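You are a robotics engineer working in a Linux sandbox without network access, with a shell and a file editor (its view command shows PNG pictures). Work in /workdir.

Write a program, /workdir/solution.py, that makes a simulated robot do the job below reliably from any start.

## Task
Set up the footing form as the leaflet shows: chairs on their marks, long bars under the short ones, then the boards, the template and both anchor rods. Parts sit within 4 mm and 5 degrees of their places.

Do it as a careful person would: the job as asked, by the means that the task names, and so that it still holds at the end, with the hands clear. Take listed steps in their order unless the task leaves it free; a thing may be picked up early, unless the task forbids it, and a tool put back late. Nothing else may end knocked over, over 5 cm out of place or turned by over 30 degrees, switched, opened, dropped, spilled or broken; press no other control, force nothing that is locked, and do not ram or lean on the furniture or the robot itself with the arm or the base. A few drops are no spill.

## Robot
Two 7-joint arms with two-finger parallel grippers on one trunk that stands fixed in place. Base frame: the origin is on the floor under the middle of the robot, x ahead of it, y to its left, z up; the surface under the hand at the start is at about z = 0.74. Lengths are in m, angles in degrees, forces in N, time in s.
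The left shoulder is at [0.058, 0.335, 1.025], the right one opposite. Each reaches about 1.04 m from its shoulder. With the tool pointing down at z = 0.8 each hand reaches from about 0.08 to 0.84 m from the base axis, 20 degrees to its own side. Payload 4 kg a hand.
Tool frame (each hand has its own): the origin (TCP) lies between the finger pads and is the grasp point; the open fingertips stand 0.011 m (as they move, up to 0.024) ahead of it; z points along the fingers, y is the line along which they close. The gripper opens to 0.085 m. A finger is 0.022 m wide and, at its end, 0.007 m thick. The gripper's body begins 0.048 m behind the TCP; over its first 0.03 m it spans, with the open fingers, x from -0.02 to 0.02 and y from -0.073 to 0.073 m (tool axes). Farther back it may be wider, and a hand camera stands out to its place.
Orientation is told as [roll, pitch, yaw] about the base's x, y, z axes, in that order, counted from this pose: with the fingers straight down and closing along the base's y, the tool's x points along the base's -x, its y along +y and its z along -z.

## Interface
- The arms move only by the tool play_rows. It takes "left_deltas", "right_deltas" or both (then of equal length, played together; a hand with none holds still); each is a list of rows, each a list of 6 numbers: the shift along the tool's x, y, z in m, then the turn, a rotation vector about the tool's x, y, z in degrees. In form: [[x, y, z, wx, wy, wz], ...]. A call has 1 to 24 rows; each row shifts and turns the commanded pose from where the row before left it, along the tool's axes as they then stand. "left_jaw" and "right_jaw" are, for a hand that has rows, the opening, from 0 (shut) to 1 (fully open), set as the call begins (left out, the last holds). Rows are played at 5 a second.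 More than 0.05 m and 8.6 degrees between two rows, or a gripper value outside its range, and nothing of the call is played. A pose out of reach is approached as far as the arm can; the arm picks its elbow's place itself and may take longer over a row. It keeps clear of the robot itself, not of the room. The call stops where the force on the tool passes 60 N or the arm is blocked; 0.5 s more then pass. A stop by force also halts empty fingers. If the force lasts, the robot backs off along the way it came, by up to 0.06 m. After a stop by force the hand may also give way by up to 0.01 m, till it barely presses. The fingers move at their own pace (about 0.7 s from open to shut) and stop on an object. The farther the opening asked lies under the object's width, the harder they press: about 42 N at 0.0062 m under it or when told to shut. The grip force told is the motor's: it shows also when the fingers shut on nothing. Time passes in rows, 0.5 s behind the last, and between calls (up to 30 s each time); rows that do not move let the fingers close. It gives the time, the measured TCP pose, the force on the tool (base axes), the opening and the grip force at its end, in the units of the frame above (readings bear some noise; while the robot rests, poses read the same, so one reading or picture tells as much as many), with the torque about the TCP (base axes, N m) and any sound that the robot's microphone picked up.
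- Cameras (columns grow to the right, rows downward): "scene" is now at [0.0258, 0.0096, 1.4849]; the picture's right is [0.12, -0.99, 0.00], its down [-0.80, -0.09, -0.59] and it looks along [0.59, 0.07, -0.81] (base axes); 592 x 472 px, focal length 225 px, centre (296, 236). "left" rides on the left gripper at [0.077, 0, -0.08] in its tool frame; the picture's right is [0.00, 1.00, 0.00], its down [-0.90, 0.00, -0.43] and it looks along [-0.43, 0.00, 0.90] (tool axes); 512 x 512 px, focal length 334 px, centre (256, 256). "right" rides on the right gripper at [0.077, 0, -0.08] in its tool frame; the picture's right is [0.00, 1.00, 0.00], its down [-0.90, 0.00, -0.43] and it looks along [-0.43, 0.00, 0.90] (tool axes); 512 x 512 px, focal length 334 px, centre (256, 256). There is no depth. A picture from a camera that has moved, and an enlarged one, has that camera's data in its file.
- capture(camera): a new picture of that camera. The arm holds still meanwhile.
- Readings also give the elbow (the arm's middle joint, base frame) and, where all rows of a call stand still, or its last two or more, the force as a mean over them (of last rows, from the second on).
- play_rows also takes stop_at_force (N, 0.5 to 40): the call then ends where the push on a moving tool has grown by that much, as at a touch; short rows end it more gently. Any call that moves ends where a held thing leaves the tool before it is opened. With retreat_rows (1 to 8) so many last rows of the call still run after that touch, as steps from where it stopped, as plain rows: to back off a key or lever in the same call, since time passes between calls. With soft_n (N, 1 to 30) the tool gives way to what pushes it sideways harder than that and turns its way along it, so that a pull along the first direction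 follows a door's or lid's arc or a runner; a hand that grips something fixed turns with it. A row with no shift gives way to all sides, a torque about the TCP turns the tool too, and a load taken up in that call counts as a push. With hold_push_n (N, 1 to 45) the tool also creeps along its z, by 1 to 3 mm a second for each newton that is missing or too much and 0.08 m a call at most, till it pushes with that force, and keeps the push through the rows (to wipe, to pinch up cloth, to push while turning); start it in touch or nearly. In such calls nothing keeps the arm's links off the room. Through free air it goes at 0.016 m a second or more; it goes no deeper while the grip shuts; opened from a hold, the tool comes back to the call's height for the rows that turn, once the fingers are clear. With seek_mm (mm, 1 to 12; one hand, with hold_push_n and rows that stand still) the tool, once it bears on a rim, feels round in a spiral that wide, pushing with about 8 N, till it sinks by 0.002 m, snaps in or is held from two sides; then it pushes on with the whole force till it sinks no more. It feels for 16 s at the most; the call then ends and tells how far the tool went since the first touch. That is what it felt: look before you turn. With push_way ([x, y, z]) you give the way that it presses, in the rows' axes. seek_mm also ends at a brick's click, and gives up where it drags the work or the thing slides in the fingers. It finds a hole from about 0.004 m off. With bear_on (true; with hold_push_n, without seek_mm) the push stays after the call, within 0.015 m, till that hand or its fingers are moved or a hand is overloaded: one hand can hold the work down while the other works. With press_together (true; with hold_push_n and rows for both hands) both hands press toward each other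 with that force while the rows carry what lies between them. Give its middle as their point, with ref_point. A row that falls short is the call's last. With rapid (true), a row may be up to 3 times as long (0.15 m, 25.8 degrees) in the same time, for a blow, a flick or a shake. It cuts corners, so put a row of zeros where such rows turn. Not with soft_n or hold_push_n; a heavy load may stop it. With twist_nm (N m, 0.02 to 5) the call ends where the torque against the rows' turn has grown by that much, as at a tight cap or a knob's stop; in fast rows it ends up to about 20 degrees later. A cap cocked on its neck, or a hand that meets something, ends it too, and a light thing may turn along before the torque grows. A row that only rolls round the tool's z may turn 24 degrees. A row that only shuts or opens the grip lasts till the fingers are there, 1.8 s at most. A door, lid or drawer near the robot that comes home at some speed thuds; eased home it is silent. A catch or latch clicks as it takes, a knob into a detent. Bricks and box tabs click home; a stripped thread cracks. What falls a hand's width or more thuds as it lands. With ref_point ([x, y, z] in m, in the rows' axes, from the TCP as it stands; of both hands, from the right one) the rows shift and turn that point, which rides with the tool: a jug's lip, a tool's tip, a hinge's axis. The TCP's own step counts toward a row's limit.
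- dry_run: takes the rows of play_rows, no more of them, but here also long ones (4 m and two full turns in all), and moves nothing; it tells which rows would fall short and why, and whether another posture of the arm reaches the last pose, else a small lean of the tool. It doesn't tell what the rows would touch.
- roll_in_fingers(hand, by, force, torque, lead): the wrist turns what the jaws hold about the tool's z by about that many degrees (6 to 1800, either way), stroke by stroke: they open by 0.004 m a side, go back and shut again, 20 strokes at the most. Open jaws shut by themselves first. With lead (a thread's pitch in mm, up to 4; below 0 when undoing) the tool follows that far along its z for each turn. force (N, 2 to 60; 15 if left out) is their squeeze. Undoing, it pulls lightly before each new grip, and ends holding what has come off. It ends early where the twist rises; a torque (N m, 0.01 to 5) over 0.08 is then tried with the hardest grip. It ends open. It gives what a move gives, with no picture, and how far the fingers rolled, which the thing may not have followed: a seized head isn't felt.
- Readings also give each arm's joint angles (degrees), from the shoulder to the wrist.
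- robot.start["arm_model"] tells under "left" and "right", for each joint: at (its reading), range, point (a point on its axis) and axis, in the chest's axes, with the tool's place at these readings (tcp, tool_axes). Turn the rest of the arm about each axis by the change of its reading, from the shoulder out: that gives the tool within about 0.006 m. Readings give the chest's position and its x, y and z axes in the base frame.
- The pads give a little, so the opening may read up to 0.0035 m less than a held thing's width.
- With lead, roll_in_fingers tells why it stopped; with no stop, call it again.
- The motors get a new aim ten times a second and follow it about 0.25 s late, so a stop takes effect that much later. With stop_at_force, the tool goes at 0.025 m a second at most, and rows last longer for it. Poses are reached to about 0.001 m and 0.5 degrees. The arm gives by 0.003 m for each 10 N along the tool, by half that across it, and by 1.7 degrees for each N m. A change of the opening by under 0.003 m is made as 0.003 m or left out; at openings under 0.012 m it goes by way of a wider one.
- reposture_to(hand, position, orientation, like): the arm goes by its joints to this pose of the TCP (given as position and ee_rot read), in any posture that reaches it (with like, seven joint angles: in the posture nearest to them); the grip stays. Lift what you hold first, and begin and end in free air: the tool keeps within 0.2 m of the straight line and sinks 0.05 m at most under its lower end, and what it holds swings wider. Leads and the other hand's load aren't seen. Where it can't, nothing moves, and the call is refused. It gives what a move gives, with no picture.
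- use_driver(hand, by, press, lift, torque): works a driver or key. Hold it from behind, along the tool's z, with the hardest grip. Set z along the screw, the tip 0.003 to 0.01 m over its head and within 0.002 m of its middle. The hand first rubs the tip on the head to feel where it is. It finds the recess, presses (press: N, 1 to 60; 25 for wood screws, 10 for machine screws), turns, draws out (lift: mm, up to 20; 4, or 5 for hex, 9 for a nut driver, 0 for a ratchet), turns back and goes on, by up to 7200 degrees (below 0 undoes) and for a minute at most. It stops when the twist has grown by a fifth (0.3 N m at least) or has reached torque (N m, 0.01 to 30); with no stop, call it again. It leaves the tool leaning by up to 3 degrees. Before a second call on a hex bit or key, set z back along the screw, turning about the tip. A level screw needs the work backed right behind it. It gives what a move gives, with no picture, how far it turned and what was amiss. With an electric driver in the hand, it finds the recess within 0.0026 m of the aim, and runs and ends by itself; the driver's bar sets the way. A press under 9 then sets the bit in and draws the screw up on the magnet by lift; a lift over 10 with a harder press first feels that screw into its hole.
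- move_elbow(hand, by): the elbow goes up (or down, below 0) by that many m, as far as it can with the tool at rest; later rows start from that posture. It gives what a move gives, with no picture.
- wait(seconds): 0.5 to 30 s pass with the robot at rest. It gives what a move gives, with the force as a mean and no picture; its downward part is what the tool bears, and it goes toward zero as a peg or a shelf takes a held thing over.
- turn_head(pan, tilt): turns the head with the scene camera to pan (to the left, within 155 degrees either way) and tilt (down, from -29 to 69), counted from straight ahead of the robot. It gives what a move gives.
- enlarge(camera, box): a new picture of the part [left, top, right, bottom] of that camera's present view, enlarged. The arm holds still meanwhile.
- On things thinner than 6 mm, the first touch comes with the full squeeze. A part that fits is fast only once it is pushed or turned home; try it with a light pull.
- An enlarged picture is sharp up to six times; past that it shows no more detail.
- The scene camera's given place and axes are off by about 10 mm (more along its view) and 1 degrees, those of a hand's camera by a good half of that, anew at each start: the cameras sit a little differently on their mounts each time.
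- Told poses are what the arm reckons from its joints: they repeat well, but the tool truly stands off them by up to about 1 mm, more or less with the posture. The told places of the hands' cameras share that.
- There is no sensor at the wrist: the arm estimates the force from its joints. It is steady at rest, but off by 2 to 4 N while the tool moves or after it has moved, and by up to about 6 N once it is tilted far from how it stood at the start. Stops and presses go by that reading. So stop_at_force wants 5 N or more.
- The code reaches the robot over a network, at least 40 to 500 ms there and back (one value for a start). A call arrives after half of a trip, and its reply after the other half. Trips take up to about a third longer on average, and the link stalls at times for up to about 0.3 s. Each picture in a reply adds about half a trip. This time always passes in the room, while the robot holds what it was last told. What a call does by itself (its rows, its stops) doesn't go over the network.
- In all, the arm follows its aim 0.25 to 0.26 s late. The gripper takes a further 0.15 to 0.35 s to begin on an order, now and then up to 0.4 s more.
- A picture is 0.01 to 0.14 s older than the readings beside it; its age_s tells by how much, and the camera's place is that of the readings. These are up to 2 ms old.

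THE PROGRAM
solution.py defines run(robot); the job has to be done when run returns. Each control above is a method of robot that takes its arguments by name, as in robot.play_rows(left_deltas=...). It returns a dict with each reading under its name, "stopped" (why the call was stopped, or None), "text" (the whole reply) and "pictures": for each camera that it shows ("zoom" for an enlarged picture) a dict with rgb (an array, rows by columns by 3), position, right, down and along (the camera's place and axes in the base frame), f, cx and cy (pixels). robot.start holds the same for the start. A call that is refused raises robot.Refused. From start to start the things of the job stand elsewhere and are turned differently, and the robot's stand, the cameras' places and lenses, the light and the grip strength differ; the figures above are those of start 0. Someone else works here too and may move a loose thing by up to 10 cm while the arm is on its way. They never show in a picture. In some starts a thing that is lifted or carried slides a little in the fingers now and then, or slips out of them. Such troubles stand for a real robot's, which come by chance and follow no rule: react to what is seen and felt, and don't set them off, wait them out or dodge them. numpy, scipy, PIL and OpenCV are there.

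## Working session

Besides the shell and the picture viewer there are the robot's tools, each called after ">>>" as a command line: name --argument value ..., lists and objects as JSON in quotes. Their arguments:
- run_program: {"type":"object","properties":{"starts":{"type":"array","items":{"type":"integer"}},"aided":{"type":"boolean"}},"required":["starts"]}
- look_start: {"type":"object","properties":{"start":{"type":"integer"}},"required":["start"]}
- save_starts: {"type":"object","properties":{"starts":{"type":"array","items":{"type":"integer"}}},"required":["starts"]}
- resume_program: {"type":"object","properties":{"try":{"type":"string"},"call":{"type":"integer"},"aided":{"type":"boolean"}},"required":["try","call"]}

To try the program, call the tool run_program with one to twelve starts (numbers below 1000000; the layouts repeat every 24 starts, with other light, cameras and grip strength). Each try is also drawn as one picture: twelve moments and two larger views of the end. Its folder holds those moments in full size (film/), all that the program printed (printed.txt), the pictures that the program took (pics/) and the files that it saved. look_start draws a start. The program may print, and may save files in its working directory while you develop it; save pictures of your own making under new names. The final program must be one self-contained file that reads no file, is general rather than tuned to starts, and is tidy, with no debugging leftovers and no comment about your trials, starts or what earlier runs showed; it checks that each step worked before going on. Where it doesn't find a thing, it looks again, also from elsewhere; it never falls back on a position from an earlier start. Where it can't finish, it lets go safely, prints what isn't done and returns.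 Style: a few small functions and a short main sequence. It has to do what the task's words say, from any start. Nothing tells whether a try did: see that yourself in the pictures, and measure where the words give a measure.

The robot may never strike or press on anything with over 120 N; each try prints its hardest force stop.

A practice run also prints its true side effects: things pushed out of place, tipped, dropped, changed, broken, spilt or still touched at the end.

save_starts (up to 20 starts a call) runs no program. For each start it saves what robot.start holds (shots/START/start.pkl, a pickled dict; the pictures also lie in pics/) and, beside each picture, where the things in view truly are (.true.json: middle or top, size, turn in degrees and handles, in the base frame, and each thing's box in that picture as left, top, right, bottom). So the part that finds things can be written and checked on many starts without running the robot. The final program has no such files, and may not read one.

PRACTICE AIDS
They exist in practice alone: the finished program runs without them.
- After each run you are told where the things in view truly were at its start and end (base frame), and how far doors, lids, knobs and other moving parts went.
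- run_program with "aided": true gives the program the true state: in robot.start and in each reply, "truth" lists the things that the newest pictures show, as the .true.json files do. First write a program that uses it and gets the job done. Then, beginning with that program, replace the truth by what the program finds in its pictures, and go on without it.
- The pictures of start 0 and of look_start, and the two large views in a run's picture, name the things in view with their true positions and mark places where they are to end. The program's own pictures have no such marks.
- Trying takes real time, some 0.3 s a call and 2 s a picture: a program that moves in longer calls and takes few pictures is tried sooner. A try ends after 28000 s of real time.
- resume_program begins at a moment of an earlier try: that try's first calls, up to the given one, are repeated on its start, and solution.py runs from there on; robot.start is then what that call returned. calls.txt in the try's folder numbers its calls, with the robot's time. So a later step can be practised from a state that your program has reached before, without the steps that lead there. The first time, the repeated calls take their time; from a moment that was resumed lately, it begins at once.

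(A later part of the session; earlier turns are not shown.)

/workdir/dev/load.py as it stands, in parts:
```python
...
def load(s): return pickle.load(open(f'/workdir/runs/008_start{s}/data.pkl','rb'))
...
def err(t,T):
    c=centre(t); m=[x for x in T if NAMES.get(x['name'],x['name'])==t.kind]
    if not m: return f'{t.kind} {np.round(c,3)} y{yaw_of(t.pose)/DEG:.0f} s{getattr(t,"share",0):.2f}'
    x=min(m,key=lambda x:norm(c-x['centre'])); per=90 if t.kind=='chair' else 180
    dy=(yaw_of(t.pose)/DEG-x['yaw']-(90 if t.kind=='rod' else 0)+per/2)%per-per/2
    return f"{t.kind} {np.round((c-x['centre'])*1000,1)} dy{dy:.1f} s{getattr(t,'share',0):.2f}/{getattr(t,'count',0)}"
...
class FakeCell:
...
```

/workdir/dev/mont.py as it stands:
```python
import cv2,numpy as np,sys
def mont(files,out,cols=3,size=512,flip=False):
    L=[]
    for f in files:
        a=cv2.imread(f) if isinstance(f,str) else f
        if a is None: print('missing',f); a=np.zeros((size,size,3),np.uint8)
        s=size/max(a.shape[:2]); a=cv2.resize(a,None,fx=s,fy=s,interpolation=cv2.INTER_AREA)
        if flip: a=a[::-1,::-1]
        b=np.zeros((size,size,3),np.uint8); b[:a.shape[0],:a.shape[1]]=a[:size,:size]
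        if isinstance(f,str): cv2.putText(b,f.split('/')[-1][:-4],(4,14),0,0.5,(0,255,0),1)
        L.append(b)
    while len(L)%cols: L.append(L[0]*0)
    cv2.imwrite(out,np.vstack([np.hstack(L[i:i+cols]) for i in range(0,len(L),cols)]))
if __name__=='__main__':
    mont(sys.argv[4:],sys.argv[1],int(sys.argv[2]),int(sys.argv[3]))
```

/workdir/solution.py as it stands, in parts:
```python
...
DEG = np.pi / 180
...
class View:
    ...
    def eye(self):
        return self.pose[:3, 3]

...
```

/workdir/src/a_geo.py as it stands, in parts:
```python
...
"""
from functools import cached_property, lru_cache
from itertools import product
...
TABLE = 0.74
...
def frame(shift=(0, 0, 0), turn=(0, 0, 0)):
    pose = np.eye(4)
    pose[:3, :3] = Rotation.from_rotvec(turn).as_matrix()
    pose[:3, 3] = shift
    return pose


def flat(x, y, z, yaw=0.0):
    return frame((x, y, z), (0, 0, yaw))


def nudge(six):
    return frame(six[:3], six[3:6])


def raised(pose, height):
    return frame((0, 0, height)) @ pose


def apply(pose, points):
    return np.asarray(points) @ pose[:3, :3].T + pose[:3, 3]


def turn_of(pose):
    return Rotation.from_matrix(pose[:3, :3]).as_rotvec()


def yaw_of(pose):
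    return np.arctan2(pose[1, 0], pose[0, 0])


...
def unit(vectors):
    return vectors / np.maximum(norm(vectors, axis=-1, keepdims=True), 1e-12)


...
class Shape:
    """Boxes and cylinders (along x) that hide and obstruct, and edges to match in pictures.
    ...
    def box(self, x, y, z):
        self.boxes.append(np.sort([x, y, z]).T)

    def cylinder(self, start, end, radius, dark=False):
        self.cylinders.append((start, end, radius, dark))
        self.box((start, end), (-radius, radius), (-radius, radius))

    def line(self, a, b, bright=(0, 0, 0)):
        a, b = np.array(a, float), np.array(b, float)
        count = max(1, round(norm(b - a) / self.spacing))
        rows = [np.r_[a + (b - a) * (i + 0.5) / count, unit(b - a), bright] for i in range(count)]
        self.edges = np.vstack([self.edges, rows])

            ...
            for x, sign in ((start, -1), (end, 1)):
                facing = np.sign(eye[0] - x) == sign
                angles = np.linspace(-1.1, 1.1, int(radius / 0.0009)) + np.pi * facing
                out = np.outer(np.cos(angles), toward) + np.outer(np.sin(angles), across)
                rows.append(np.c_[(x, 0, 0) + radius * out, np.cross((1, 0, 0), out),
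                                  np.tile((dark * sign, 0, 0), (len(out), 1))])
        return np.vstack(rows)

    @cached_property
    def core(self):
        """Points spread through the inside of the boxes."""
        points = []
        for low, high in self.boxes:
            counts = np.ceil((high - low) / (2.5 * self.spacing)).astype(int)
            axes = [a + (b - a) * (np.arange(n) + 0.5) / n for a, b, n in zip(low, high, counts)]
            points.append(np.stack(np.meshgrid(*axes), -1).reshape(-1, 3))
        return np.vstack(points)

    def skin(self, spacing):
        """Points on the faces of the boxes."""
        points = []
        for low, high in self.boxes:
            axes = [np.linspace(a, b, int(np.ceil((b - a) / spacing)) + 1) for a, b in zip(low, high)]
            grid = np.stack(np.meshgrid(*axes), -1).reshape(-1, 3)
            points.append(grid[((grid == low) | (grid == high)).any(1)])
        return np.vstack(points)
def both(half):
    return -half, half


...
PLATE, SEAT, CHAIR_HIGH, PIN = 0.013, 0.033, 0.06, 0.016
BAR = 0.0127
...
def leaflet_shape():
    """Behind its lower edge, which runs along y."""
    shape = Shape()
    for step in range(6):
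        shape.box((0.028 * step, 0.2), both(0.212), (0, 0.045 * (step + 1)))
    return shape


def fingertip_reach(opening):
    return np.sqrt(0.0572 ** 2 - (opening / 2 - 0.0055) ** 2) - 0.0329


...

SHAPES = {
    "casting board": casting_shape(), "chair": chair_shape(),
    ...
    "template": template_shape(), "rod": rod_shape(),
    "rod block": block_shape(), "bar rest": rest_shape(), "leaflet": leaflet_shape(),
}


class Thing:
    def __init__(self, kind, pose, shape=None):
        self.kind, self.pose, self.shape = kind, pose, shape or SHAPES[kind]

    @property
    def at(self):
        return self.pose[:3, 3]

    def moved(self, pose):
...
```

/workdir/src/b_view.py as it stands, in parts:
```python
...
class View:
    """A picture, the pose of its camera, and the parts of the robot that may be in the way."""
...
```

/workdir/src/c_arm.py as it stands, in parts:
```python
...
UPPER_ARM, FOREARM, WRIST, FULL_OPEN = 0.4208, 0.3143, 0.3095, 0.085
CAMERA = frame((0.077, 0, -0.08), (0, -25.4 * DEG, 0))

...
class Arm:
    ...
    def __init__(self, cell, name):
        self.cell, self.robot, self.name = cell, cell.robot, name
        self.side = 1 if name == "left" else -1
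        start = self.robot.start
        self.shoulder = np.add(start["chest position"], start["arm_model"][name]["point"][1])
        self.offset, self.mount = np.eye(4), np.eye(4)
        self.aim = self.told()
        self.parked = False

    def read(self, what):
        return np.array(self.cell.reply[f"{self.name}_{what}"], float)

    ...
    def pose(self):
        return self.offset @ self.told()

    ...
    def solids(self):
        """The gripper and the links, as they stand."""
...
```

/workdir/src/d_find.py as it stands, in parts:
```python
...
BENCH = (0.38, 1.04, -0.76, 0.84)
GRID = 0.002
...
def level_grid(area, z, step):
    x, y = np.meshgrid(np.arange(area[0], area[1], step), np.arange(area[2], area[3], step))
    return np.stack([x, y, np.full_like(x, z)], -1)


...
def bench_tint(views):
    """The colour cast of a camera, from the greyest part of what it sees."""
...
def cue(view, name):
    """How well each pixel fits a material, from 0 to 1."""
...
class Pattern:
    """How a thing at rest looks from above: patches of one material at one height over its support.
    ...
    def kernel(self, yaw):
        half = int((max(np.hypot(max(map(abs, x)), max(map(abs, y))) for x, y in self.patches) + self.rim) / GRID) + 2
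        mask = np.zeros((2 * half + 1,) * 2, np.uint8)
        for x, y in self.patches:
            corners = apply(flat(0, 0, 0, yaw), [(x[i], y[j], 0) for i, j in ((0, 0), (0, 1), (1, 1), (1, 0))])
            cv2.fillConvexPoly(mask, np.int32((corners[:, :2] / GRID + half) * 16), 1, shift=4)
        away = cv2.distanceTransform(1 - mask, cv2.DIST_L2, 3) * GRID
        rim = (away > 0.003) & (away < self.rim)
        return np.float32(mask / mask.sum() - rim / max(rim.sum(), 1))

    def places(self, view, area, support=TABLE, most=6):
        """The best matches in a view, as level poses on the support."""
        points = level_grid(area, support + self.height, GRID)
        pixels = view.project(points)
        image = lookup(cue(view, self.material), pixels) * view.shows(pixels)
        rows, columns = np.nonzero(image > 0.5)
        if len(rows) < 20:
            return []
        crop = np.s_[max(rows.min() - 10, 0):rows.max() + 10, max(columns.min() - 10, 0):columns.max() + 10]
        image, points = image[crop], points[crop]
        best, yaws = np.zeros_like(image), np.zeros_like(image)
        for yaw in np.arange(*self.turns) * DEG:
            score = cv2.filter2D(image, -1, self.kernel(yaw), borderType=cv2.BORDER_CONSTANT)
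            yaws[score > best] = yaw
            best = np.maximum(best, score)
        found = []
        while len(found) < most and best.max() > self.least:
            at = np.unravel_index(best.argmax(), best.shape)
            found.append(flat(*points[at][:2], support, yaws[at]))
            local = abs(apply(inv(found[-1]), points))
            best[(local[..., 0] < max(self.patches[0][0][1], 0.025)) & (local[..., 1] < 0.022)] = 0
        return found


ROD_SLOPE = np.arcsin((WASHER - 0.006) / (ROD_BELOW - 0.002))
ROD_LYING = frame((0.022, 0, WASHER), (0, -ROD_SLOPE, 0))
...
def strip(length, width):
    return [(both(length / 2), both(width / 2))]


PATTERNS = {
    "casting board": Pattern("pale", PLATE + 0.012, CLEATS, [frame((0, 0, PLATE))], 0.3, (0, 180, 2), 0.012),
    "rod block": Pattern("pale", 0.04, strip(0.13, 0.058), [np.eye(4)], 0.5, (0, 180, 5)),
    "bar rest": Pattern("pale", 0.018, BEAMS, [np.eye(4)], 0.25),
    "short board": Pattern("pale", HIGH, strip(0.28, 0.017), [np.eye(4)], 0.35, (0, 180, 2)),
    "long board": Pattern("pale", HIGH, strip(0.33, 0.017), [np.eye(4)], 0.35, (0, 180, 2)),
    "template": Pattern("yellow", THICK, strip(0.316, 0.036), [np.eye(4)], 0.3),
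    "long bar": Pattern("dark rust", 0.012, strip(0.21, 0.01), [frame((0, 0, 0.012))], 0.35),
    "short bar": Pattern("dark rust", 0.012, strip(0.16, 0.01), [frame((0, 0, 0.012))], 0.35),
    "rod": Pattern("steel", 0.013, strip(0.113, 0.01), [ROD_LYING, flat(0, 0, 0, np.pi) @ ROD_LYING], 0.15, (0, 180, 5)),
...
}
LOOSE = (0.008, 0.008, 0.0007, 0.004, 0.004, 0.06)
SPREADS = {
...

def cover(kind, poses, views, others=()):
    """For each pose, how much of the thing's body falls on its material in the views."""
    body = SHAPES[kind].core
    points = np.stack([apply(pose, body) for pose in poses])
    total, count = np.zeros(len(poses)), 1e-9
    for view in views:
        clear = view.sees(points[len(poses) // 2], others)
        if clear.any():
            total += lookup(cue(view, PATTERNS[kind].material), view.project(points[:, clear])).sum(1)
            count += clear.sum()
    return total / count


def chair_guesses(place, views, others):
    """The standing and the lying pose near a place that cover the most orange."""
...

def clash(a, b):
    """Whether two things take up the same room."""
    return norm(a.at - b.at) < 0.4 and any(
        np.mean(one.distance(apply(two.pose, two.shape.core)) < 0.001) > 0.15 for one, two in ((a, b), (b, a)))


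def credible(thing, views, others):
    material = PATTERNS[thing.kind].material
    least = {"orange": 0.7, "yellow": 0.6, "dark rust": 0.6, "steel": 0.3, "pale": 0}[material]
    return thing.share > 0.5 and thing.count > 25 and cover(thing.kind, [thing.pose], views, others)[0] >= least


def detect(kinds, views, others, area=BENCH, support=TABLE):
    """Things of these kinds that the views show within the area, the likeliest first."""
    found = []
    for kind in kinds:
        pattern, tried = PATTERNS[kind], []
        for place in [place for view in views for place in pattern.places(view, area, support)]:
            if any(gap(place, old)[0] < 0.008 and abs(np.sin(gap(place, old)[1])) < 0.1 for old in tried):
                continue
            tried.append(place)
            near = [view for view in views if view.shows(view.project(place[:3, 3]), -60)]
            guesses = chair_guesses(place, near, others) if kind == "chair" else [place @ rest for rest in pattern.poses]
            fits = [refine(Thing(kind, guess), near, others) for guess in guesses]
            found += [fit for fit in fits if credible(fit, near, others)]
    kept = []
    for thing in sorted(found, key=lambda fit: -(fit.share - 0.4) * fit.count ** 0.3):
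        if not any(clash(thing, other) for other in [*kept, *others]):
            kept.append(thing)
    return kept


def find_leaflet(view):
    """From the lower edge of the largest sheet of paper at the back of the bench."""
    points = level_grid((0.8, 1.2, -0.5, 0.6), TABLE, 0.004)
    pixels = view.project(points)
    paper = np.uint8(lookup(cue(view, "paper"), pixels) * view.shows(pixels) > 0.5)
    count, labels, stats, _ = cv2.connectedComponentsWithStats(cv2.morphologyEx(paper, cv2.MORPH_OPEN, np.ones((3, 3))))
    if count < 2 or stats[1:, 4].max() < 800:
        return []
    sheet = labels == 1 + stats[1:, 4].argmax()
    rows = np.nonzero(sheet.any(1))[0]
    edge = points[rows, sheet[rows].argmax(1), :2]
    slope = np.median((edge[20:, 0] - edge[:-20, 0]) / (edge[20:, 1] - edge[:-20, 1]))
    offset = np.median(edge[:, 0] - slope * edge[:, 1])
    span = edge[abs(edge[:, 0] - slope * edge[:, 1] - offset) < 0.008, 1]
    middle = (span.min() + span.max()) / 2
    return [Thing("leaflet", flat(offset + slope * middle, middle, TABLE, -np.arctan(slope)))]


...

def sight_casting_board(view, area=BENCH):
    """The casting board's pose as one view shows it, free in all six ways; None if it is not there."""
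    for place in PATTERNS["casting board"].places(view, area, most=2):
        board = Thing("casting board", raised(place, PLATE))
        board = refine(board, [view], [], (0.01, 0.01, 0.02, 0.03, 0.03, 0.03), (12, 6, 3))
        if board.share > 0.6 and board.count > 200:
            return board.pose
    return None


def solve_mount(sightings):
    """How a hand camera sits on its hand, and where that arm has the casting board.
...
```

View /workdir/pics/t5.png

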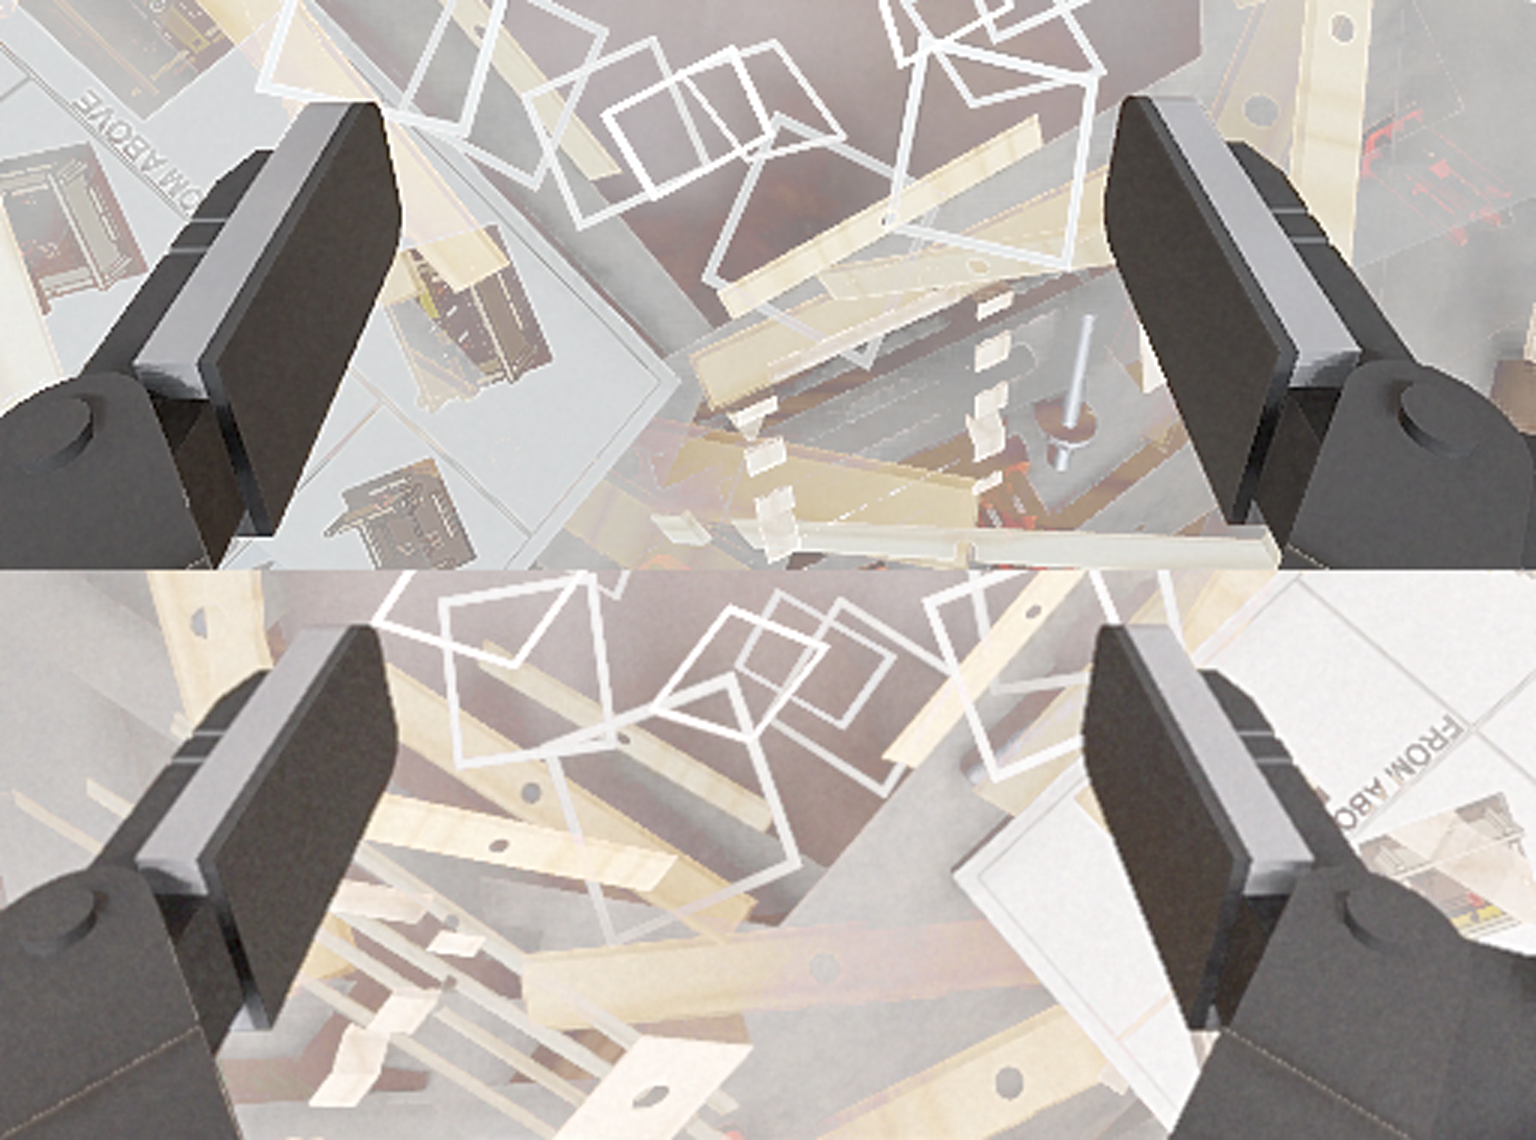

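```bash
cd /workdir && cat > dev/t6.py <<'EOF'
exec(open('dev/load.py').read())
import copy
CAM=CAMERA@flat(0,0,0,np.pi/2)
corners = np.array([(x, y, 0) for x in (-0.16, 0, 0.16) for y in (-0.13, 0, 0.13)])
for s in (6,13,3,14):
  D,T,S=load(s); c=FakeCell(S)
  def mk(k,corr=np.eye(4)):
    c.reply=D[k]['reply']; return View(D[k]['pic'],corr,[x for a in c.arms.values() for x in a.solids()])
  for n,a in c.arms.items():
    vs=[mk(f'cal_{n}{i}') for i in range(5)]; tint=bench_tint(vs)
    for v in vs: v.tint=tint
    sg=[(v,sight_casting_board(v,(0.4,0.95,-0.35,0.4))) for v in vs]
    for mode in (0,1):
        if mode:
            new=[]
            for i,(v,p) in enumerate(sg):
                c.reply=D[f'cal_{n}{i}']['reply']; w=copy.copy(v); w.pose=a.pose@CAM; new.append((w,w.pose@inv(v.pose)@p))
            sg=new
        m,B=solve_mount(sg)
        res=[(v.pose@m@inv(v.pose)@p)[:3,3]-B[:3,3] for v,p in sg]
        print(s,n,'tcp' if mode else 'cam',(m[:3,3]*1000).round(1),(turn_of(m)/DEG).round(2),'rms',(np.std(res,0)*1000).round(2),err(Thing('casting board',B),T)[14:40])
EOF
python3 dev/t6.py; grep -n "true\|noise" -i runs/008_start6/calls.txt | head -3; head -c 1500 runs/008_start6/calls.txt
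```

```text
6 left cam [ 0.6 -0.1 -4.1] [0.13 0.52 0.36] rms [0.27 0.16 0.12] [0.7 1.4 0. ] dy0.4 s0.00/
6 left tcp [ 0.4 -0.5 -3.6] [-0.01  0.61  0.27] rms [0.07 0.08 0.03] [ 0.2 -0.1 -0.7] dy0.4 s0.
6 right cam [6.2 0.4 4.8] [-0.18 -0.02  0.3 ] rms [0.6  0.56 0.16] [ 1.6  2.4 -4.1] dy0.3 s0.
6 right tcp [6.  1.3 2.8] [-0.28  0.01  0.21] rms [0.23 0.07 0.08] [ 1.   1.7 -1.6] dy0.3 s0.
13 left cam [-1.2  3.7 -0.6] [-0.09 -0.5   0.12] rms [0.1  0.06 0.21] [ 0.4 -1.1 -0.1] dy-0.3 s0
13 left tcp [-0.7  4.  -0.8] [-0.16 -0.57  0.32] rms [0.15 0.17 0.23] [-0.3 -0.  -0. ] dy-0.6 s0
13 right cam [ 4.5  2.6 -6.4] [-0.55 -0.35  0.33] rms [0.16 0.22 0.19] [-0.2  0.5 -0.4] dy-0.5 s0
13 right tcp [ 4.5  3.4 -8.8] [-0.7  -0.37  0.36] rms [0.32 0.21 0.21] [-0.7 -0.4  2.5] dy-0.5 s0
3 left cam [-4.1  4.4  4.7] [-0.18  0.08 -0.13] rms [0.15 0.22 0.21] [ 0.8 -1.2 -0.8] dy0.4 s0.
3 left tcp [-3.9  4.7  4.4] [-0.25  0.06 -0.16] rms [0.07 0.15 0.08] [ 0.7  0.2 -0.6] dy0.3 s0.
3 right cam [ 3.1  0.1 -2. ] [-0.45  0.9  -0.14] rms [0.17 0.06 0.16] [ 0.9  0.5 -3.3] dy0.3 s0.
3 right tcp [ 3.   0.8 -4.1] [-0.55  0.94 -0.21] rms [0.14 0.1  0.18] [-0.3 -0.  -0.9] dy0.3 s0.
1 1.1 s turn_head
2 8.8 s reposture_to
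3 16.3 s reposture_to
4 16.4 s capture
5 16.5 s enlarge
6 16.6 s enlarge
7 16.8 s enlarge
8 20.4 s play_rows
9 20.5 s capture
10 24.7 s play_rows
11 24.8 s capture
12 27.7 s play_rows
13 27.8 s capture
14 31.8 s play_rows
15 31.9 s capture
16 34.7 s play_rows
17 34.8 s capture
18 39.0 s play_rows
19 39.1 s capture
20 40.3 s play_rows
21 40.4 s capture
22 43.8 s play_rows
23 47.5 s play_rows
24 47.6 s capture
25 51.1 s play_rows
26 51.2 s capture
27 54.0 s play_rows
28 54.1 s capture
29 57.9 s play_rows
30 58.0 s capture
31 61.0 s play_rows
32 61.1 s capture
33 64.2 s play_rows
34 64.3 s capture
35 66.3 s play_rows
36 66.3 s capture
37 69.6 s play_rowsTraceback (most recent call last):
  File "/workdir/dev/t6.py", line 19, in <module>
    m,B=solve_mount(sg)
        ~~~~~~~~~~~^^^^
  File "<string>", line 252, in solve_mount
    return func(*args, **kwargs)
    vector_fun = VectorFunction(
        fun_wrapped,
    ...<6 lines>...
        workers=workers
    )
    self._update_fun()
    ~~~~~~~~~~~~~~~~^^
    self.f = self.fun_wrapped(xp_copy(self.x))
             ~~~~~~~~~~~~~~~~^^^^^^^^^^^^^^^^^
    return np.atleast_1d(self.fun(x))
                         ~~~~~~~~^^^
    return self.f(x, *self.args, **self.kwargs)
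           ~~~~~~^^^^^^^^^^^^^^^^^^^^^^^^^^^^^^
  File "<string>", line 247, in misses
TypeError: 'NoneType' object is not subscriptable
```

```bash
cd /workdir
python3 - <<'EOF'
import re
p='src/a_geo.py'; s=open(p).read()
old=s[s.index('class Thing:'):]
new='''def crossing(boxes, eye, rays):
    """How far along each ray it enters and leaves each box."""
    a, b = (boxes[:, 0] - eye) / rays, (boxes[:, 1] - eye) / rays
    return np.minimum(a, b).max(2), np.maximum(a, b).min(2)


class Thing:
    """A shape at a pose. A fitted thing also tells what share of how many edge samples were met."""

    def __init__(self, kind, pose, shape=None):
        self.kind, self.pose, self.shape = kind, pose, shape or SHAPES[kind]
        self.share, self.count = 0.0, 0

    @property
    def at(self):
        return self.pose[:3, 3]

    @property
    def corners(self):
        return apply(self.pose, self.shape.corners)

    @property
    def middle(self):
        return apply(self.pose, self.shape.bounds.mean(0))

    def moved(self, pose):
        return Thing(self.kind, pose, self.shape)

    def distance(self, points, limit=np.inf):
        """Of each point from the thing's boxes, up to the limit; below zero inside."""
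        (low, high), boxes = self.shape.bounds, np.array(self.shape.boxes)
        local, distances = apply(inv(self.pose), points), np.full(len(points), limit)
        near = ((local > low - limit) & (local < high + limit)).all(1)
        out = np.maximum(boxes[:, 0] - local[near, None], local[near, None] - boxes[:, 1])
        distances[near] = (norm(np.maximum(out, 0), axis=2) + np.minimum(out.max(2), 0)).min(1)
        return np.minimum(distances, limit)

    def hides(self, points, eye):
        """Which points lie behind the thing, seen from the eye."""
        back = inv(self.pose)
        eye = apply(back, eye)
        rays = (apply(back, points) - eye)[:, None] + 1e-9
        enter, leave = crossing(self.shape.bounds[None], eye, rays)
        hidden = ((enter < leave) & (enter < 1) & (leave > 0))[:, 0]
        if not hidden.any():
            return hidden
        rays = rays[hidden]
        enter, leave = crossing(np.array(self.shape.boxes) + [[0.0004], [-0.0004]], eye, rays)
        if self.shape.cylinders:
            radii = np.array([cylinder[2] for cylinder in self.shape.cylinders]) - 0.0004
            square = (rays[..., 1:] ** 2).sum(2)
            middle = -(rays[..., 1:] @ eye[1:]) / square
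            spread = middle ** 2 - (eye[1:] @ eye[1:] - radii ** 2) / square
            half = np.where(spread > 0, np.sqrt(abs(spread)), -1)
            enter, leave = np.maximum(enter, middle - half), np.minimum(leave, middle + half)
        hidden[hidden] = ((enter < leave) & (enter < 1) & (enter > 0)).any(1)
        return hidden
'''
s=s.replace(old,new)
s=s.replace('''    @cached_property
    def core(self):''','''    @cached_property
    def corners(self):
        return np.array([corner for low, high in self.boxes for corner in product(*zip(low, high))])

    @cached_property
    def bounds(self):
        return np.array([self.corners.min(0), self.corners.max(0)])

    @cached_property
    def core(self):''')
s=s.replace('''SHAPES = {''','''def fingertips_shape():
    """The outline that the open pads show to the hand's camera."""
    shape, tip = Shape(0.0015), fingertip_reach(0.085)
    shape.box(both(0.001), both(0.001), (0, 0.001))
    for sign in (-1, 1):
        inner = sign * 0.0425
        shape.line((0.009, inner, tip), (-0.009, inner, tip), (0, -sign, 0))
        shape.line((-0.011, inner, tip - 0.003), (-0.011, inner, tip - 0.034), (0, -sign, 0))
        shape.line((0.011, inner, tip), (0.011, inner + sign * 0.006, tip))
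    return shape


SHAPES = {''')
s=s.replace('''"leaflet": leaflet_shape(),
''','''"leaflet": leaflet_shape(),
    "fingertips": fingertips_shape(),
''')
open(p,'w').write(s)
EOF
cat > src/b_view.py <<'EOF'


# ---------------------------------------------------------------- pictures and edge fitting

class View:
    """A picture, the pose of its camera, and the parts of the robot that may be in the way."""

    def __init__(self, picture, pose, blockers=(), tint=0.0):
        self.rgb, self.tint, self.cues = picture["rgb"].astype(np.float32), tint, {}
        self.focal, self.centre = picture["f"], np.array([picture["cx"], picture["cy"]]) - 0.5
        self.pose, self.blockers = pose, blockers

    @property
    def eye(self):
        return self.pose[:3, 3]

    def pixels(self, seen):
        """Of points in the camera's frame."""
        return seen[..., :2] / np.maximum(seen[..., 2:], 1e-3) * self.focal + self.centre

    def project(self, points):
        return self.pixels(apply(inv(self.pose), points))

    def shows(self, pixels, margin=3):
        return ((pixels > margin) & (pixels < np.array(self.rgb.shape[1::-1]) - 1 - margin)).all(-1)

    def sees(self, points, things=()):
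        clear = self.shows(self.project(points))
        for thing in [*self.blockers, *things]:
            clear[clear] = ~thing.hides(points[clear], self.eye)
        return clear

    def free(self, things, level):
        """A mask of the pixels in which nothing known stands over that level."""
        mask = np.zeros(self.rgb.shape[:2], np.float32)
        mask[2:-2, 2:-2] = 1
        for thing in [*self.blockers, *things]:
            for corners in thing.corners.reshape(-1, 8, 3):
                seen = apply(inv(self.pose), np.maximum(corners, (-np.inf, -np.inf, level)))
                if corners[:, 2].max() > level and seen[:, 2].min() > 0.01:
                    cv2.fillConvexPoly(mask, cv2.convexHull(np.int32(self.pixels(seen).round())), 0)
        return mask


def told_pose(picture):
    axes = Rotation.from_matrix(np.c_[picture["right"], picture["down"], picture["along"]])
    return frame(picture["position"], axes.as_rotvec())


def lookup(image, pixels):
    pixels = pixels.astype(np.float32)
    return cv2.remap(image, pixels[..., 0], pixels[..., 1], cv2.INTER_LINEAR, borderMode=cv2.BORDER_REPLICATE)


class Trace:
    """The edge samples of a thing that a view shows, and the picture's edges next to them."""

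    def __init__(self, view, thing, others):
        samples = thing.shape.samples(apply(inv(thing.pose), view.eye))
        self.view = view
        self.samples = samples[view.sees(apply(thing.pose, samples[:, :3]), [thing, *others])]
        self.points, self.met = self.samples[:, :3], np.zeros(len(self.samples), bool)

    def search(self, seen_pose, width):
        """Looks across each sample for the strongest few edges within that many pixels."""
        def pixels(offsets):
            return self.view.pixels(apply(seen_pose, self.points + 1e-4 * offsets))
        self.origin = pixels(0)
        tangent = unit(pixels(self.samples[:, 3:6]) - self.origin)
        self.normal = tangent[:, ::-1] * (1, -1)
        polarity = np.sign(((pixels(self.samples[:, 6:]) - self.origin) * self.normal).sum(1))[:, None]
        steps = np.arange(-width - 3, width + 3.1, 0.5)
        across = self.origin[:, None] + steps[:, None] * self.normal[:, None]
        colours = sum(lookup(self.view.rgb, across + k * tangent[:, None]) for k in (-2, -1, 0, 1, 2)) / 5
        slope = 2 * gaussian_filter1d(colours, 1.5, axis=1, order=1)
        strength = np.where(polarity, polarity * slope.mean(2), norm(slope, axis=2) / 1.73)
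        left, middle, right = strength[:, 4:-6], strength[:, 5:-5], strength[:, 6:-4]
        peaks = np.where((middle > left) & (middle >= right), middle, 0)
        fine = steps[5:-5] + 0.25 * (left - right) / np.minimum(left - 2 * middle + right, -1e-6)
        best = np.argsort(-peaks, axis=1)[:, :4]
        peaks = np.take_along_axis(peaks, best, 1)
        self.found = np.take_along_axis(fine, best, 1)
        self.weight = np.clip((peaks - 1.5) / 5, 0, 1) * np.clip(peaks / (0.5 * peaks[:, :1] + 1e-6), 0, 1)
        self.slack = np.maximum(0.00035 * self.view.focal / apply(seen_pose, self.points)[:, 2], 0.7)

    def offsets(self, seen_pose):
        return ((self.view.pixels(apply(seen_pose, self.points)) - self.origin) * self.normal).sum(1)

    def pull(self, offsets, spread):
        """How far each sample lies from its likely edge, and the weight of that."""
        spread = np.maximum(spread, self.slack)
        misses = self.found - offsets[:, None]
        likely = self.weight * np.exp(-0.5 * (misses / spread[:, None]) ** 2)
        total = likely.sum(1)
        miss, sure = (likely * misses).sum(1) / (total + 1e-9), total / (total + 0.2)
        self.met = (sure > 0.4) & (abs(miss) < 1.7 * self.slack)
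        return miss, sure / np.maximum(spread, 1) ** 2


def align(pairs, arrange, sigma, widths):
    """Finds the parameters, each with its prior spread, that lay the models on the pictures' edges.

    pairs holds (view, thing, other things); arrange gives, for each pair, the thing's pose in the
    camera's frame. Returns the parameters and the last trace of each pair.
    """
    sigma = np.array(sigma, float)
    values = np.zeros(len(sigma))
    for width in widths:
        poses = arrange(values)
        traces = [Trace(view, thing.moved(view.pose @ pose), others) for (view, thing, others), pose in zip(pairs, poses)]
        live = [(i, trace) for i, trace in enumerate(traces) if len(trace.points)]
        if not live:
            break
        for i, trace in live:
            trace.search(poses[i], width)

        def offsets(parameters):
            moved = arrange(parameters)
            return np.concatenate([trace.offsets(moved[i]) for i, trace in live])

        begun = values
        slopes = np.stack([offsets(values + step) / 1e-5 for step in 1e-5 * np.eye(len(sigma))], 1)
        cuts = np.cumsum([len(trace.points) for _, trace in live])[:-1]
        for spread in np.geomspace(width / 2, width / 6, 8):
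            now = np.split(slopes @ (values - begun), cuts)
            misses, weights = np.hstack([trace.pull(part, spread) for (_, trace), part in zip(live, now)])
            normal = slopes.T @ (weights[:, None] * slopes) + np.diag(sigma ** -2)
            values = values + np.linalg.solve(normal, slopes.T @ (weights * misses) - values / sigma ** 2)
    return values, traces


def refine(thing, views, others, sigma, anchors=(), pivot=None, widths=(9, 4)):
    """The thing fitted to the views. It may move as sigma says, in the pivot's axes or its own.

    Each view may be a little off; the anchors, things whose poses are known, set it right.
    """
    pivot, centre = thing.pose if pivot is None else pivot, frame(thing.middle)
    held, backs = inv(pivot) @ thing.pose, [inv(view.pose) @ centre for view in views]
    pairs = [(view, thing, others) for view in views]
    pairs += [(view, anchor, [thing, *others]) for anchor in anchors for view in views]

    def arrange(values):
        cameras = [back @ nudge(six) @ frame(-thing.middle) for back, six in zip(backs, values[6:].reshape(-1, 6))]
        poses = [pivot @ nudge(values) @ held] + [anchor.pose for anchor in anchors]
        return [camera @ pose for pose in poses for camera in cameras]

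    jitter = [0.001] * 3 + [0.002] * 3 if anchors else [0.0005] * 3 + [0.0005] * 3
    values, traces = align(pairs, arrange, [*sigma, *jitter * len(views)], widths)
    fitted = thing.moved(pivot @ nudge(values) @ held)
    met = np.concatenate([trace.met for trace in traces[:len(views)]])
    lengthwise = np.concatenate([abs(trace.samples[:, 3]) > 0.7 for trace in traces[:len(views)]])
    shares = [met[group].mean() for group in (lengthwise, ~lengthwise) if group.sum() >= 5]
    fitted.share, fitted.count = np.mean(shares or 0), len(met)
    return fitted
EOF
python3 - <<'EOF'
p='src/a_geo.py'; s=open(p).read()
s=s.replace('''    pose = np.eye(4)
    pose[:3, :3] = Rotation.from_rotvec(turn).as_matrix()
''','''    pose = np.eye(4)
    pose[:3, :3] = cv2.Rodrigues(np.array(turn, float))[0]
''')
open(p,'w').write(s)

p='src/d_find.py'; s=open(p).read()
a=s.index('    def places(self'); b=s.index('ROD_SLOPE =')
s=s[:a]+'''    def places(self, views, others, area, support, most=6):
        """The best matches in a plan view made of all the views, as level poses on the support."""
        points = level_grid(area, support + self.height, GRID)
        image, seen = np.zeros((2, *points.shape[:2]), np.float32)
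        for view in views:
            pixels = view.project(points)
            free = lookup(view.free(others, support + self.height + 0.002), pixels)
            image += free * lookup(cue(view, self.material), pixels)
            seen += free
        image /= np.maximum(seen, 1)
        rows, columns = np.nonzero(image > 0.4)
        if len(rows) < 20:
            return []
        crop = np.s_[max(rows.min() - 20, 0):rows.max() + 20, max(columns.min() - 20, 0):columns.max() + 20]
        image, points = image[crop], points[crop]
        best, yaws = np.zeros_like(image), np.zeros_like(image)
        for yaw in np.arange(*self.turns) * DEG:
            score = cv2.filter2D(image, -1, self.kernel(yaw), borderType=cv2.BORDER_CONSTANT)
            yaws[score > best] = yaw
            best = np.maximum(best, score)
        found = []
        while len(found) < most and best.max() > self.least:
            at = np.unravel_index(best.argmax(), best.shape)
            found.append(flat(*points[at][:2], support, yaws[at]))
            local = abs(apply(inv(found[-1]), points))
            best[(local[..., 0] < max(self.patches[0][0][1], 0.025)) & (local[..., 1] < 0.02)] = 0
        return found


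'''+s[b:]
s=s.replace('''        rim = (away > 0.003) & (away < self.rim)
        return np.float32(mask / mask.sum() - rim / max(rim.sum(), 1))''','''        lengthwise = level_grid((-half, half + 1) * 2, 0, 1) @ (np.cos(yaw), np.sin(yaw), 0) * GRID
        rim = (away > 0.003) & (away < self.rim)
        rim = rim * np.where(abs(lengthwise) > max(max(x) for x, _ in self.patches), 4, 1)
        return np.float32(mask / mask.sum() - rim / max(rim.sum(), 1))''')
s=s.replace('''    "long bar": Pattern("dark rust", 0.012, strip(0.21, 0.01), [frame((0, 0, 0.012))], 0.35),
    "short bar": Pattern("dark rust", 0.012, strip(0.16, 0.01), [frame((0, 0, 0.012))], 0.35),''','''    "long bar": Pattern("dark rust", 0.008, strip(0.21, 0.01), [frame((0, 0, BAR / 2))], 0.35),
    "short bar": Pattern("dark rust", 0.008, strip(0.16, 0.01), [frame((0, 0, BAR / 2))], 0.35),''')
a=s.index('LOOSE = ('); b=s.index('def cover(')
s=s[:a]+'''STANDING = (0.008, 0.008, 0.0007, 0.004, 0.004, 0.06)
SPREADS = {
    "long bar": (0.008, 0.008, 0.003, 1e-4, 0.02, 0.06), "short bar": (0.008, 0.008, 0.003, 1e-4, 0.03, 0.06),
    "rod": (0.008, 0.006, 0.002, 1e-4, 0.03, 0.08), "chair": (0.005, 0.005, 0.001, 0.01, 0.01, 0.15),
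}


def settle(thing, views, others):
    """A thing at rest, fitted to the few views that show it best."""
    def worth(view):
        return view.sees(apply(thing.pose, thing.shape.core), others).mean() * view.focal / norm(view.eye - thing.at)

    worths = {view: worth(view) for view in views}
    best = sorted((view for view in views if worths[view] > 0), key=worths.get)[-4:]
    return refine(thing, best, others, SPREADS.get(thing.kind, STANDING)) if best else thing.moved(thing.pose)


'''+s[b:]
a=s.index('def clash('); b=s.index('def find_leaflet(')
s=s[:a]+'''def clash(a, b):
    """Whether two things take up the same room."""
    return any(np.mean(one.distance(apply(two.pose, two.shape.core), 0.002) < 0.001) > 0.15
               for one, two in ((a, b), (b, a)))


def credible(thing, views, others):
    material = PATTERNS[thing.kind].material
    least = {"orange": 0.7, "yellow": 0.6, "dark rust": 0.6, "steel": 0.3, "pale": 0}[material]
    return thing.share > 0.6 and thing.count > 40 and cover(thing.kind, [thing.pose], views, others)[0] >= least


def detect(kinds, views, others, area=BENCH, supports=(TABLE,)):
    """Things of these kinds that the views show within the area, the likeliest first."""
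    found = []
    for kind, support in product(kinds, supports):
        pattern = PATTERNS[kind]
        for place in pattern.places(views, others, area, support):
            near = [view for view in views if view.shows(view.project(place[:3, 3]), -60)]
            guesses = chair_guesses(place, near, others) if kind == "chair" else [place @ rest for rest in pattern.poses]
            found += [settle(Thing(kind, guess), near, others) for guess in guesses]
    kept = []
    for thing in sorted(found, key=lambda fit: -(fit.share - 0.4) * fit.count ** 0.3):
        if thing.share > 0.4 and not any(clash(thing, other) for other in [*kept, *others]):
            thing = settle(thing, views, [*kept, *others])
            kept += [thing] * int(credible(thing, views, [*kept, *others]))
    return kept


'''+s[b:]
a=s.index('def sight_casting_board(')
s=s[:a]+'''def sight_casting_board(view, area):
    """The casting board as one view shows it, free in all six ways; None if it is not there."""
    for place in PATTERNS["casting board"].places([view], [], area, TABLE, most=2):
        board = Thing("casting board", raised(place, PLATE))
        board = refine(board, [view], [], (0.01, 0.01, 0.02, 0.03, 0.03, 0.03), widths=(18, 12, 6, 3))
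        if board.share > 0.6 and board.count > 200:
            return board
    return None


def sight_fingertips(views, camera):
    """The open fingertips in the tool's frame, as a camera with that mount would have them."""
    view = copy(views[0])
    view.rgb, view.pose, view.blockers = np.max([other.rgb for other in views], 0), camera, []
    return view, refine(Thing("fingertips", np.eye(4)), [view], [], [0.006] * 3 + [0.01] * 3, widths=(36, 18, 8, 4))


def solve_mount(sightings, fingertips):
    """How a hand camera sits on its hand, and where that arm has the casting board.

    Each sighting is a view, taken to be from the nominal mount, and the thing as it showed there.
    """
    first = sightings[0][1]
    level = flat(*first.at[:2], TABLE + PLATE, yaw_of(first.pose))
    sigma = np.array([0.01] * 3 + [0.02] * 3 + [0.03, 0.03, 0.001, 0.003, 0.003, 0.03])

    def misses(values):
        parts = [values / sigma]
        for view, thing in [*sightings, fingertips]:
            points = thing.shape.edges[::len(thing.shape.edges) // 12, :3]
            modelled = np.eye(4)
            if thing.kind == "casting board":
                modelled = level @ nudge(values[6:]) @ flat(0, 0, 0, np.pi * (thing.pose[:3, 0] @ level[:3, 0] < 0))
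            pixels = view.pixels(apply(inv(view.pose @ nudge(values)) @ modelled, points))
            parts.append((pixels - view.project(apply(thing.pose, points))).ravel() / 1.5)
        return np.concatenate(parts)

    values = least_squares(misses, np.zeros(12), x_scale=sigma, loss="soft_l1").x
    return nudge(values), level @ nudge(values[6:])
'''
open(p,'w').write(s)
p='src/a_geo.py'; s=open(p).read()
s=s.replace('from functools import','from copy import copy\nfrom functools import')
open(p,'w').write(s)
p='src/c_arm.py'; s=open(p).read()
s=s.replace('CAMERA = frame((0.077, 0, -0.08), (0, -25.4 * DEG, 0))','CAMERA = frame((0.077, 0, -0.08), (0, -25.5 * DEG, 0)) @ flat(0, 0, 0, np.pi / 2)')
s=s.replace('self.offset, self.mount = np.eye(4), np.eye(4)','self.offset, self.camera = np.eye(4), CAMERA')
open(p,'w').write(s)
EOF
cat > dev/t6.py <<'EOF'
exec(open('dev/load.py').read())
ims=[]
for s in (6,13,3,14,10,9):
  D,T,S=load(s); c=FakeCell(S)
  for n,a in c.arms.items():
    vs=[]
    for i in range(5):
        k=f'cal_{n}{i}'; c.reply=D[k]['reply']; vs.append(View(D[k]['pic'],a.pose@CAMERA,a.solids()))
    tint=bench_tint(vs)
    for v in vs: v.tint=tint
    sg=[(v,sight_casting_board(v,(0.4,0.95,-0.35,0.4))) for v in vs]
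    for v,b in sg:
        if b is None: ims+= [v.rgb[...,::-1].astype(np.uint8),cv2.cvtColor(np.uint8(255*cue(v,'pale')),cv2.COLOR_GRAY2BGR)]
    sg=[x for x in sg if x[1]]
    ft=sight_fingertips(vs,CAMERA)
    m,B=solve_mount(sg,ft)
    res=[(v.pose@m@inv(v.pose)@p.pose)[:3,3]-B[:3,3] for v,p in sg]
    F=CAMERA@m@inv(CAMERA)@ft[1].pose
    print(s,n,len(sg),f'{ft[1].share:.2f}',(m[:3,3]*1000).round(1),(turn_of(m)/DEG).round(2),'rms',(np.std(res,0)*1000).round(2),(np.mean(res,0)*1000).round(2),err(Thing('casting board',B),T)[14:36],(F[:3,3]*1000).round(2),(turn_of(F)/DEG).round(1))
if ims: mont(ims,'pics/t6.png',4,400)
EOF
python3 dev/t6.py
```

```text
6 left 5 0.95 [ 0.8  0.3 -3.6] [0.23 0.53 0.33] rms [0.13 0.1  0.05] [-0.01  0.02 -0.05] [ 0.1 -0.1 -0.7] dy0.4 [ 0.2  -0.05 -0.18] [-0.1  0.4 -0.1]
6 right 5 0.94 [5.5 2.  1.4] [-0.14  0.1   0.07] rms [0.28 0.17 0.1 ] [-0.05 -0.03  0.02] [ 0.5  1.3 -0.4] dy0.5 [-0.01  0.01  0.07] [ 0.  -0.2  0. ]
13 left 5 0.97 [-1.   4.   0.2] [-0.   -0.51  0.07] rms [0.22 0.12 0.23] [-0.03 -0.02 -0.05] [ 0.  -0.2 -0.9] dy-0. [ 0.16  0.1  -0.15] [ 0.2 -0.   0.2]
13 right 5 0.94 [ 4.4  3.3 -6.4] [-0.49 -0.33  0.14] rms [0.4  0.46 0.17] [-0.03 -0.04 -0.11] [0.1 0.3 0.4] dy-0.3 s [ 0.26  0.11 -0.24] [ 0.2 -0.3  0.2]
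3 left 5 0.97 [-3.1  4.9  4.6] [-0.1  -0.07  0.  ] rms [0.08 0.17 0.1 ] [-0.    0.03 -0.06] [ 0.7  0.1 -0.8] dy0.2 [ 0.08 -0.04 -0.06] [-0. -0. -0.]
3 right 5 0.96 [ 3.2  0.9 -3.5] [-0.41  0.91 -0.18] rms [0.14 0.11 0.19] [-0.01  0.   -0.12] [-0.1  0.1 -1.4] dy0.3 [ 0.16 -0.07 -0.12] [-0.2 -0.3 -0.2]
14 left 3 0.92 [  0.3   1.4 -13.2] [-0.55  0.03 -0.19] rms [0.16 0.2  0.32] [-0.01  0.09  0.02] [ 0.3 -0.5 -1. ] dy-0. [ 0.11 -0.06 -0.04] [-0.1 -0.5 -0.1]
14 right 5 0.95 [ 2.3 -1.1 -2.5] [0.68 0.5  0.55] rms [0.38 0.18 0.43] [-0.05  0.05 -0.01] [-0.1 -1.1 -0.8] dy-0. [ 0.3   0.08 -0.3 ] [0.  0.5 0. ]
10 left 5 0.94 [-9.2  1.1  5.7] [-0.08 -0.11  0.46] rms [0.12 0.34 0.07] [-0.   -0.02 -0.08] [-0.1  0.7 -1. ] dy-0. [ 0.26  0.   -0.22] [ 0.1 -0.   0. ]
10 right 3 0.95 [ 2.1 -2.7 14.4] [-0.74 -0.4   0.2 ] rms [0.24 0.16 0.29] [ 0.02 -0.08  0.01] [-0.1 -0.6 -0.8] dy-0. [ 0.13  0.06 -0.04] [ 0.1 -0.3  0.1]
9 left 5 0.95 [-7.1  1.4  2.8] [ 0.48 -0.06  0.66] rms [0.15 0.15 0.36] [-0.04  0.01 -0.07] [ 0.8  0.8 -0.6] dy-0. [ 0.11  0.05 -0.1 ] [0.2 0.4 0.1]
9 right 5 0.97 [0.4 3.8 5.8] [ 0.6  -0.44  0.22] rms [0.26 0.38 0.16] [ 0.01 -0.07 -0.04] [ 0.2  0.5 -0.8] dy-0. [ 0.14  0.06 -0.12] [0.1 0.7 0.1]
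```

View /workdir/pics/t6.png

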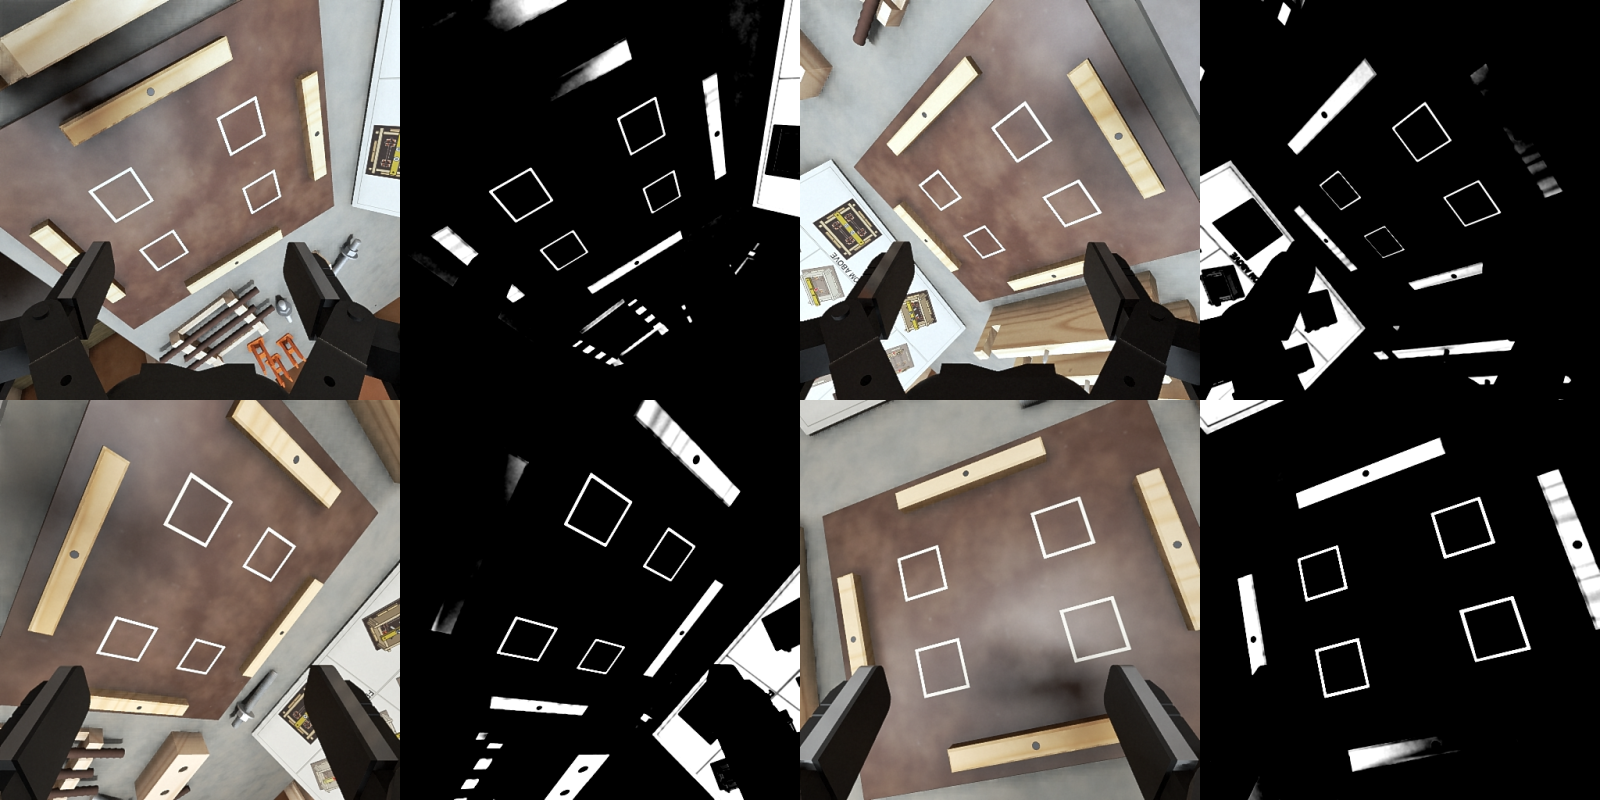

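```bash
cd /workdir && python3 - <<'EOF'
exec(open('dev/load.py').read())
for s in (6,14):
    D,T,S=load(s)
    for t in T: print(t['name'],t['centre'],t['size'],t['yaw'],t.get('tilt'),t.get('foot_top_z'))
    break
EOF
```

```text
casting board [0.624, 0.113, 0.753] [0.37, 0.315, 0.026] -88.0 0 [0.74, 0.766]
bar chair [0.55, -0.387, 0.77] [0.04, 0.04, 0.06] 159.0 0 [0.74, 0.8]
bar chair [0.465, -0.252, 0.77] [0.04, 0.04, 0.06] -169.0 0 [0.74, 0.8]
bar chair [0.927, -0.235, 0.77] [0.04, 0.04, 0.06] -91.0 0 [0.74, 0.8]
bar chair [0.65, -0.356, 0.77] [0.04, 0.04, 0.06] 48.0 0 [0.74, 0.8]
long rebar [0.607, -0.152, 0.759] [0.21, 0.013, 0.013] -9.0 3 [0.753, 0.766]
long rebar [0.709, -0.446, 0.746] [0.21, 0.013, 0.013] -163.0 0 [0.74, 0.753]
short rebar [0.601, -0.193, 0.759] [0.16, 0.013, 0.013] -9.0 3 [0.753, 0.766]
short rebar [0.588, -0.276, 0.759] [0.16, 0.013, 0.013] -9.0 8 [0.752, 0.766]
short form board [0.64, 0.33, 0.792] [0.282, 0.019, 0.105] 0.0 0 [0.74, 0.845]
short form board [0.606, 0.377, 0.792] [0.282, 0.019, 0.105] 1.0 0 [0.74, 0.845]
long form board [0.627, 0.437, 0.784] [0.333, 0.019, 0.089] -1.0 0 [0.74, 0.829]
long form board [0.64, 0.48, 0.784] [0.333, 0.019, 0.089] 0.0 0 [0.74, 0.829]
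anchor template [0.781, 0.607, 0.749] [0.316, 0.038, 0.019] 32.0 0 [0.74, 0.759]
anchor rod [0.819, -0.212, 0.753] [0.032, 0.032, 0.115] -179.0 83 [0.73, 0.776]
anchor rod [0.705, -0.274, 0.753] [0.032, 0.032, 0.115] 165.0 83 [0.725, 0.782]
```

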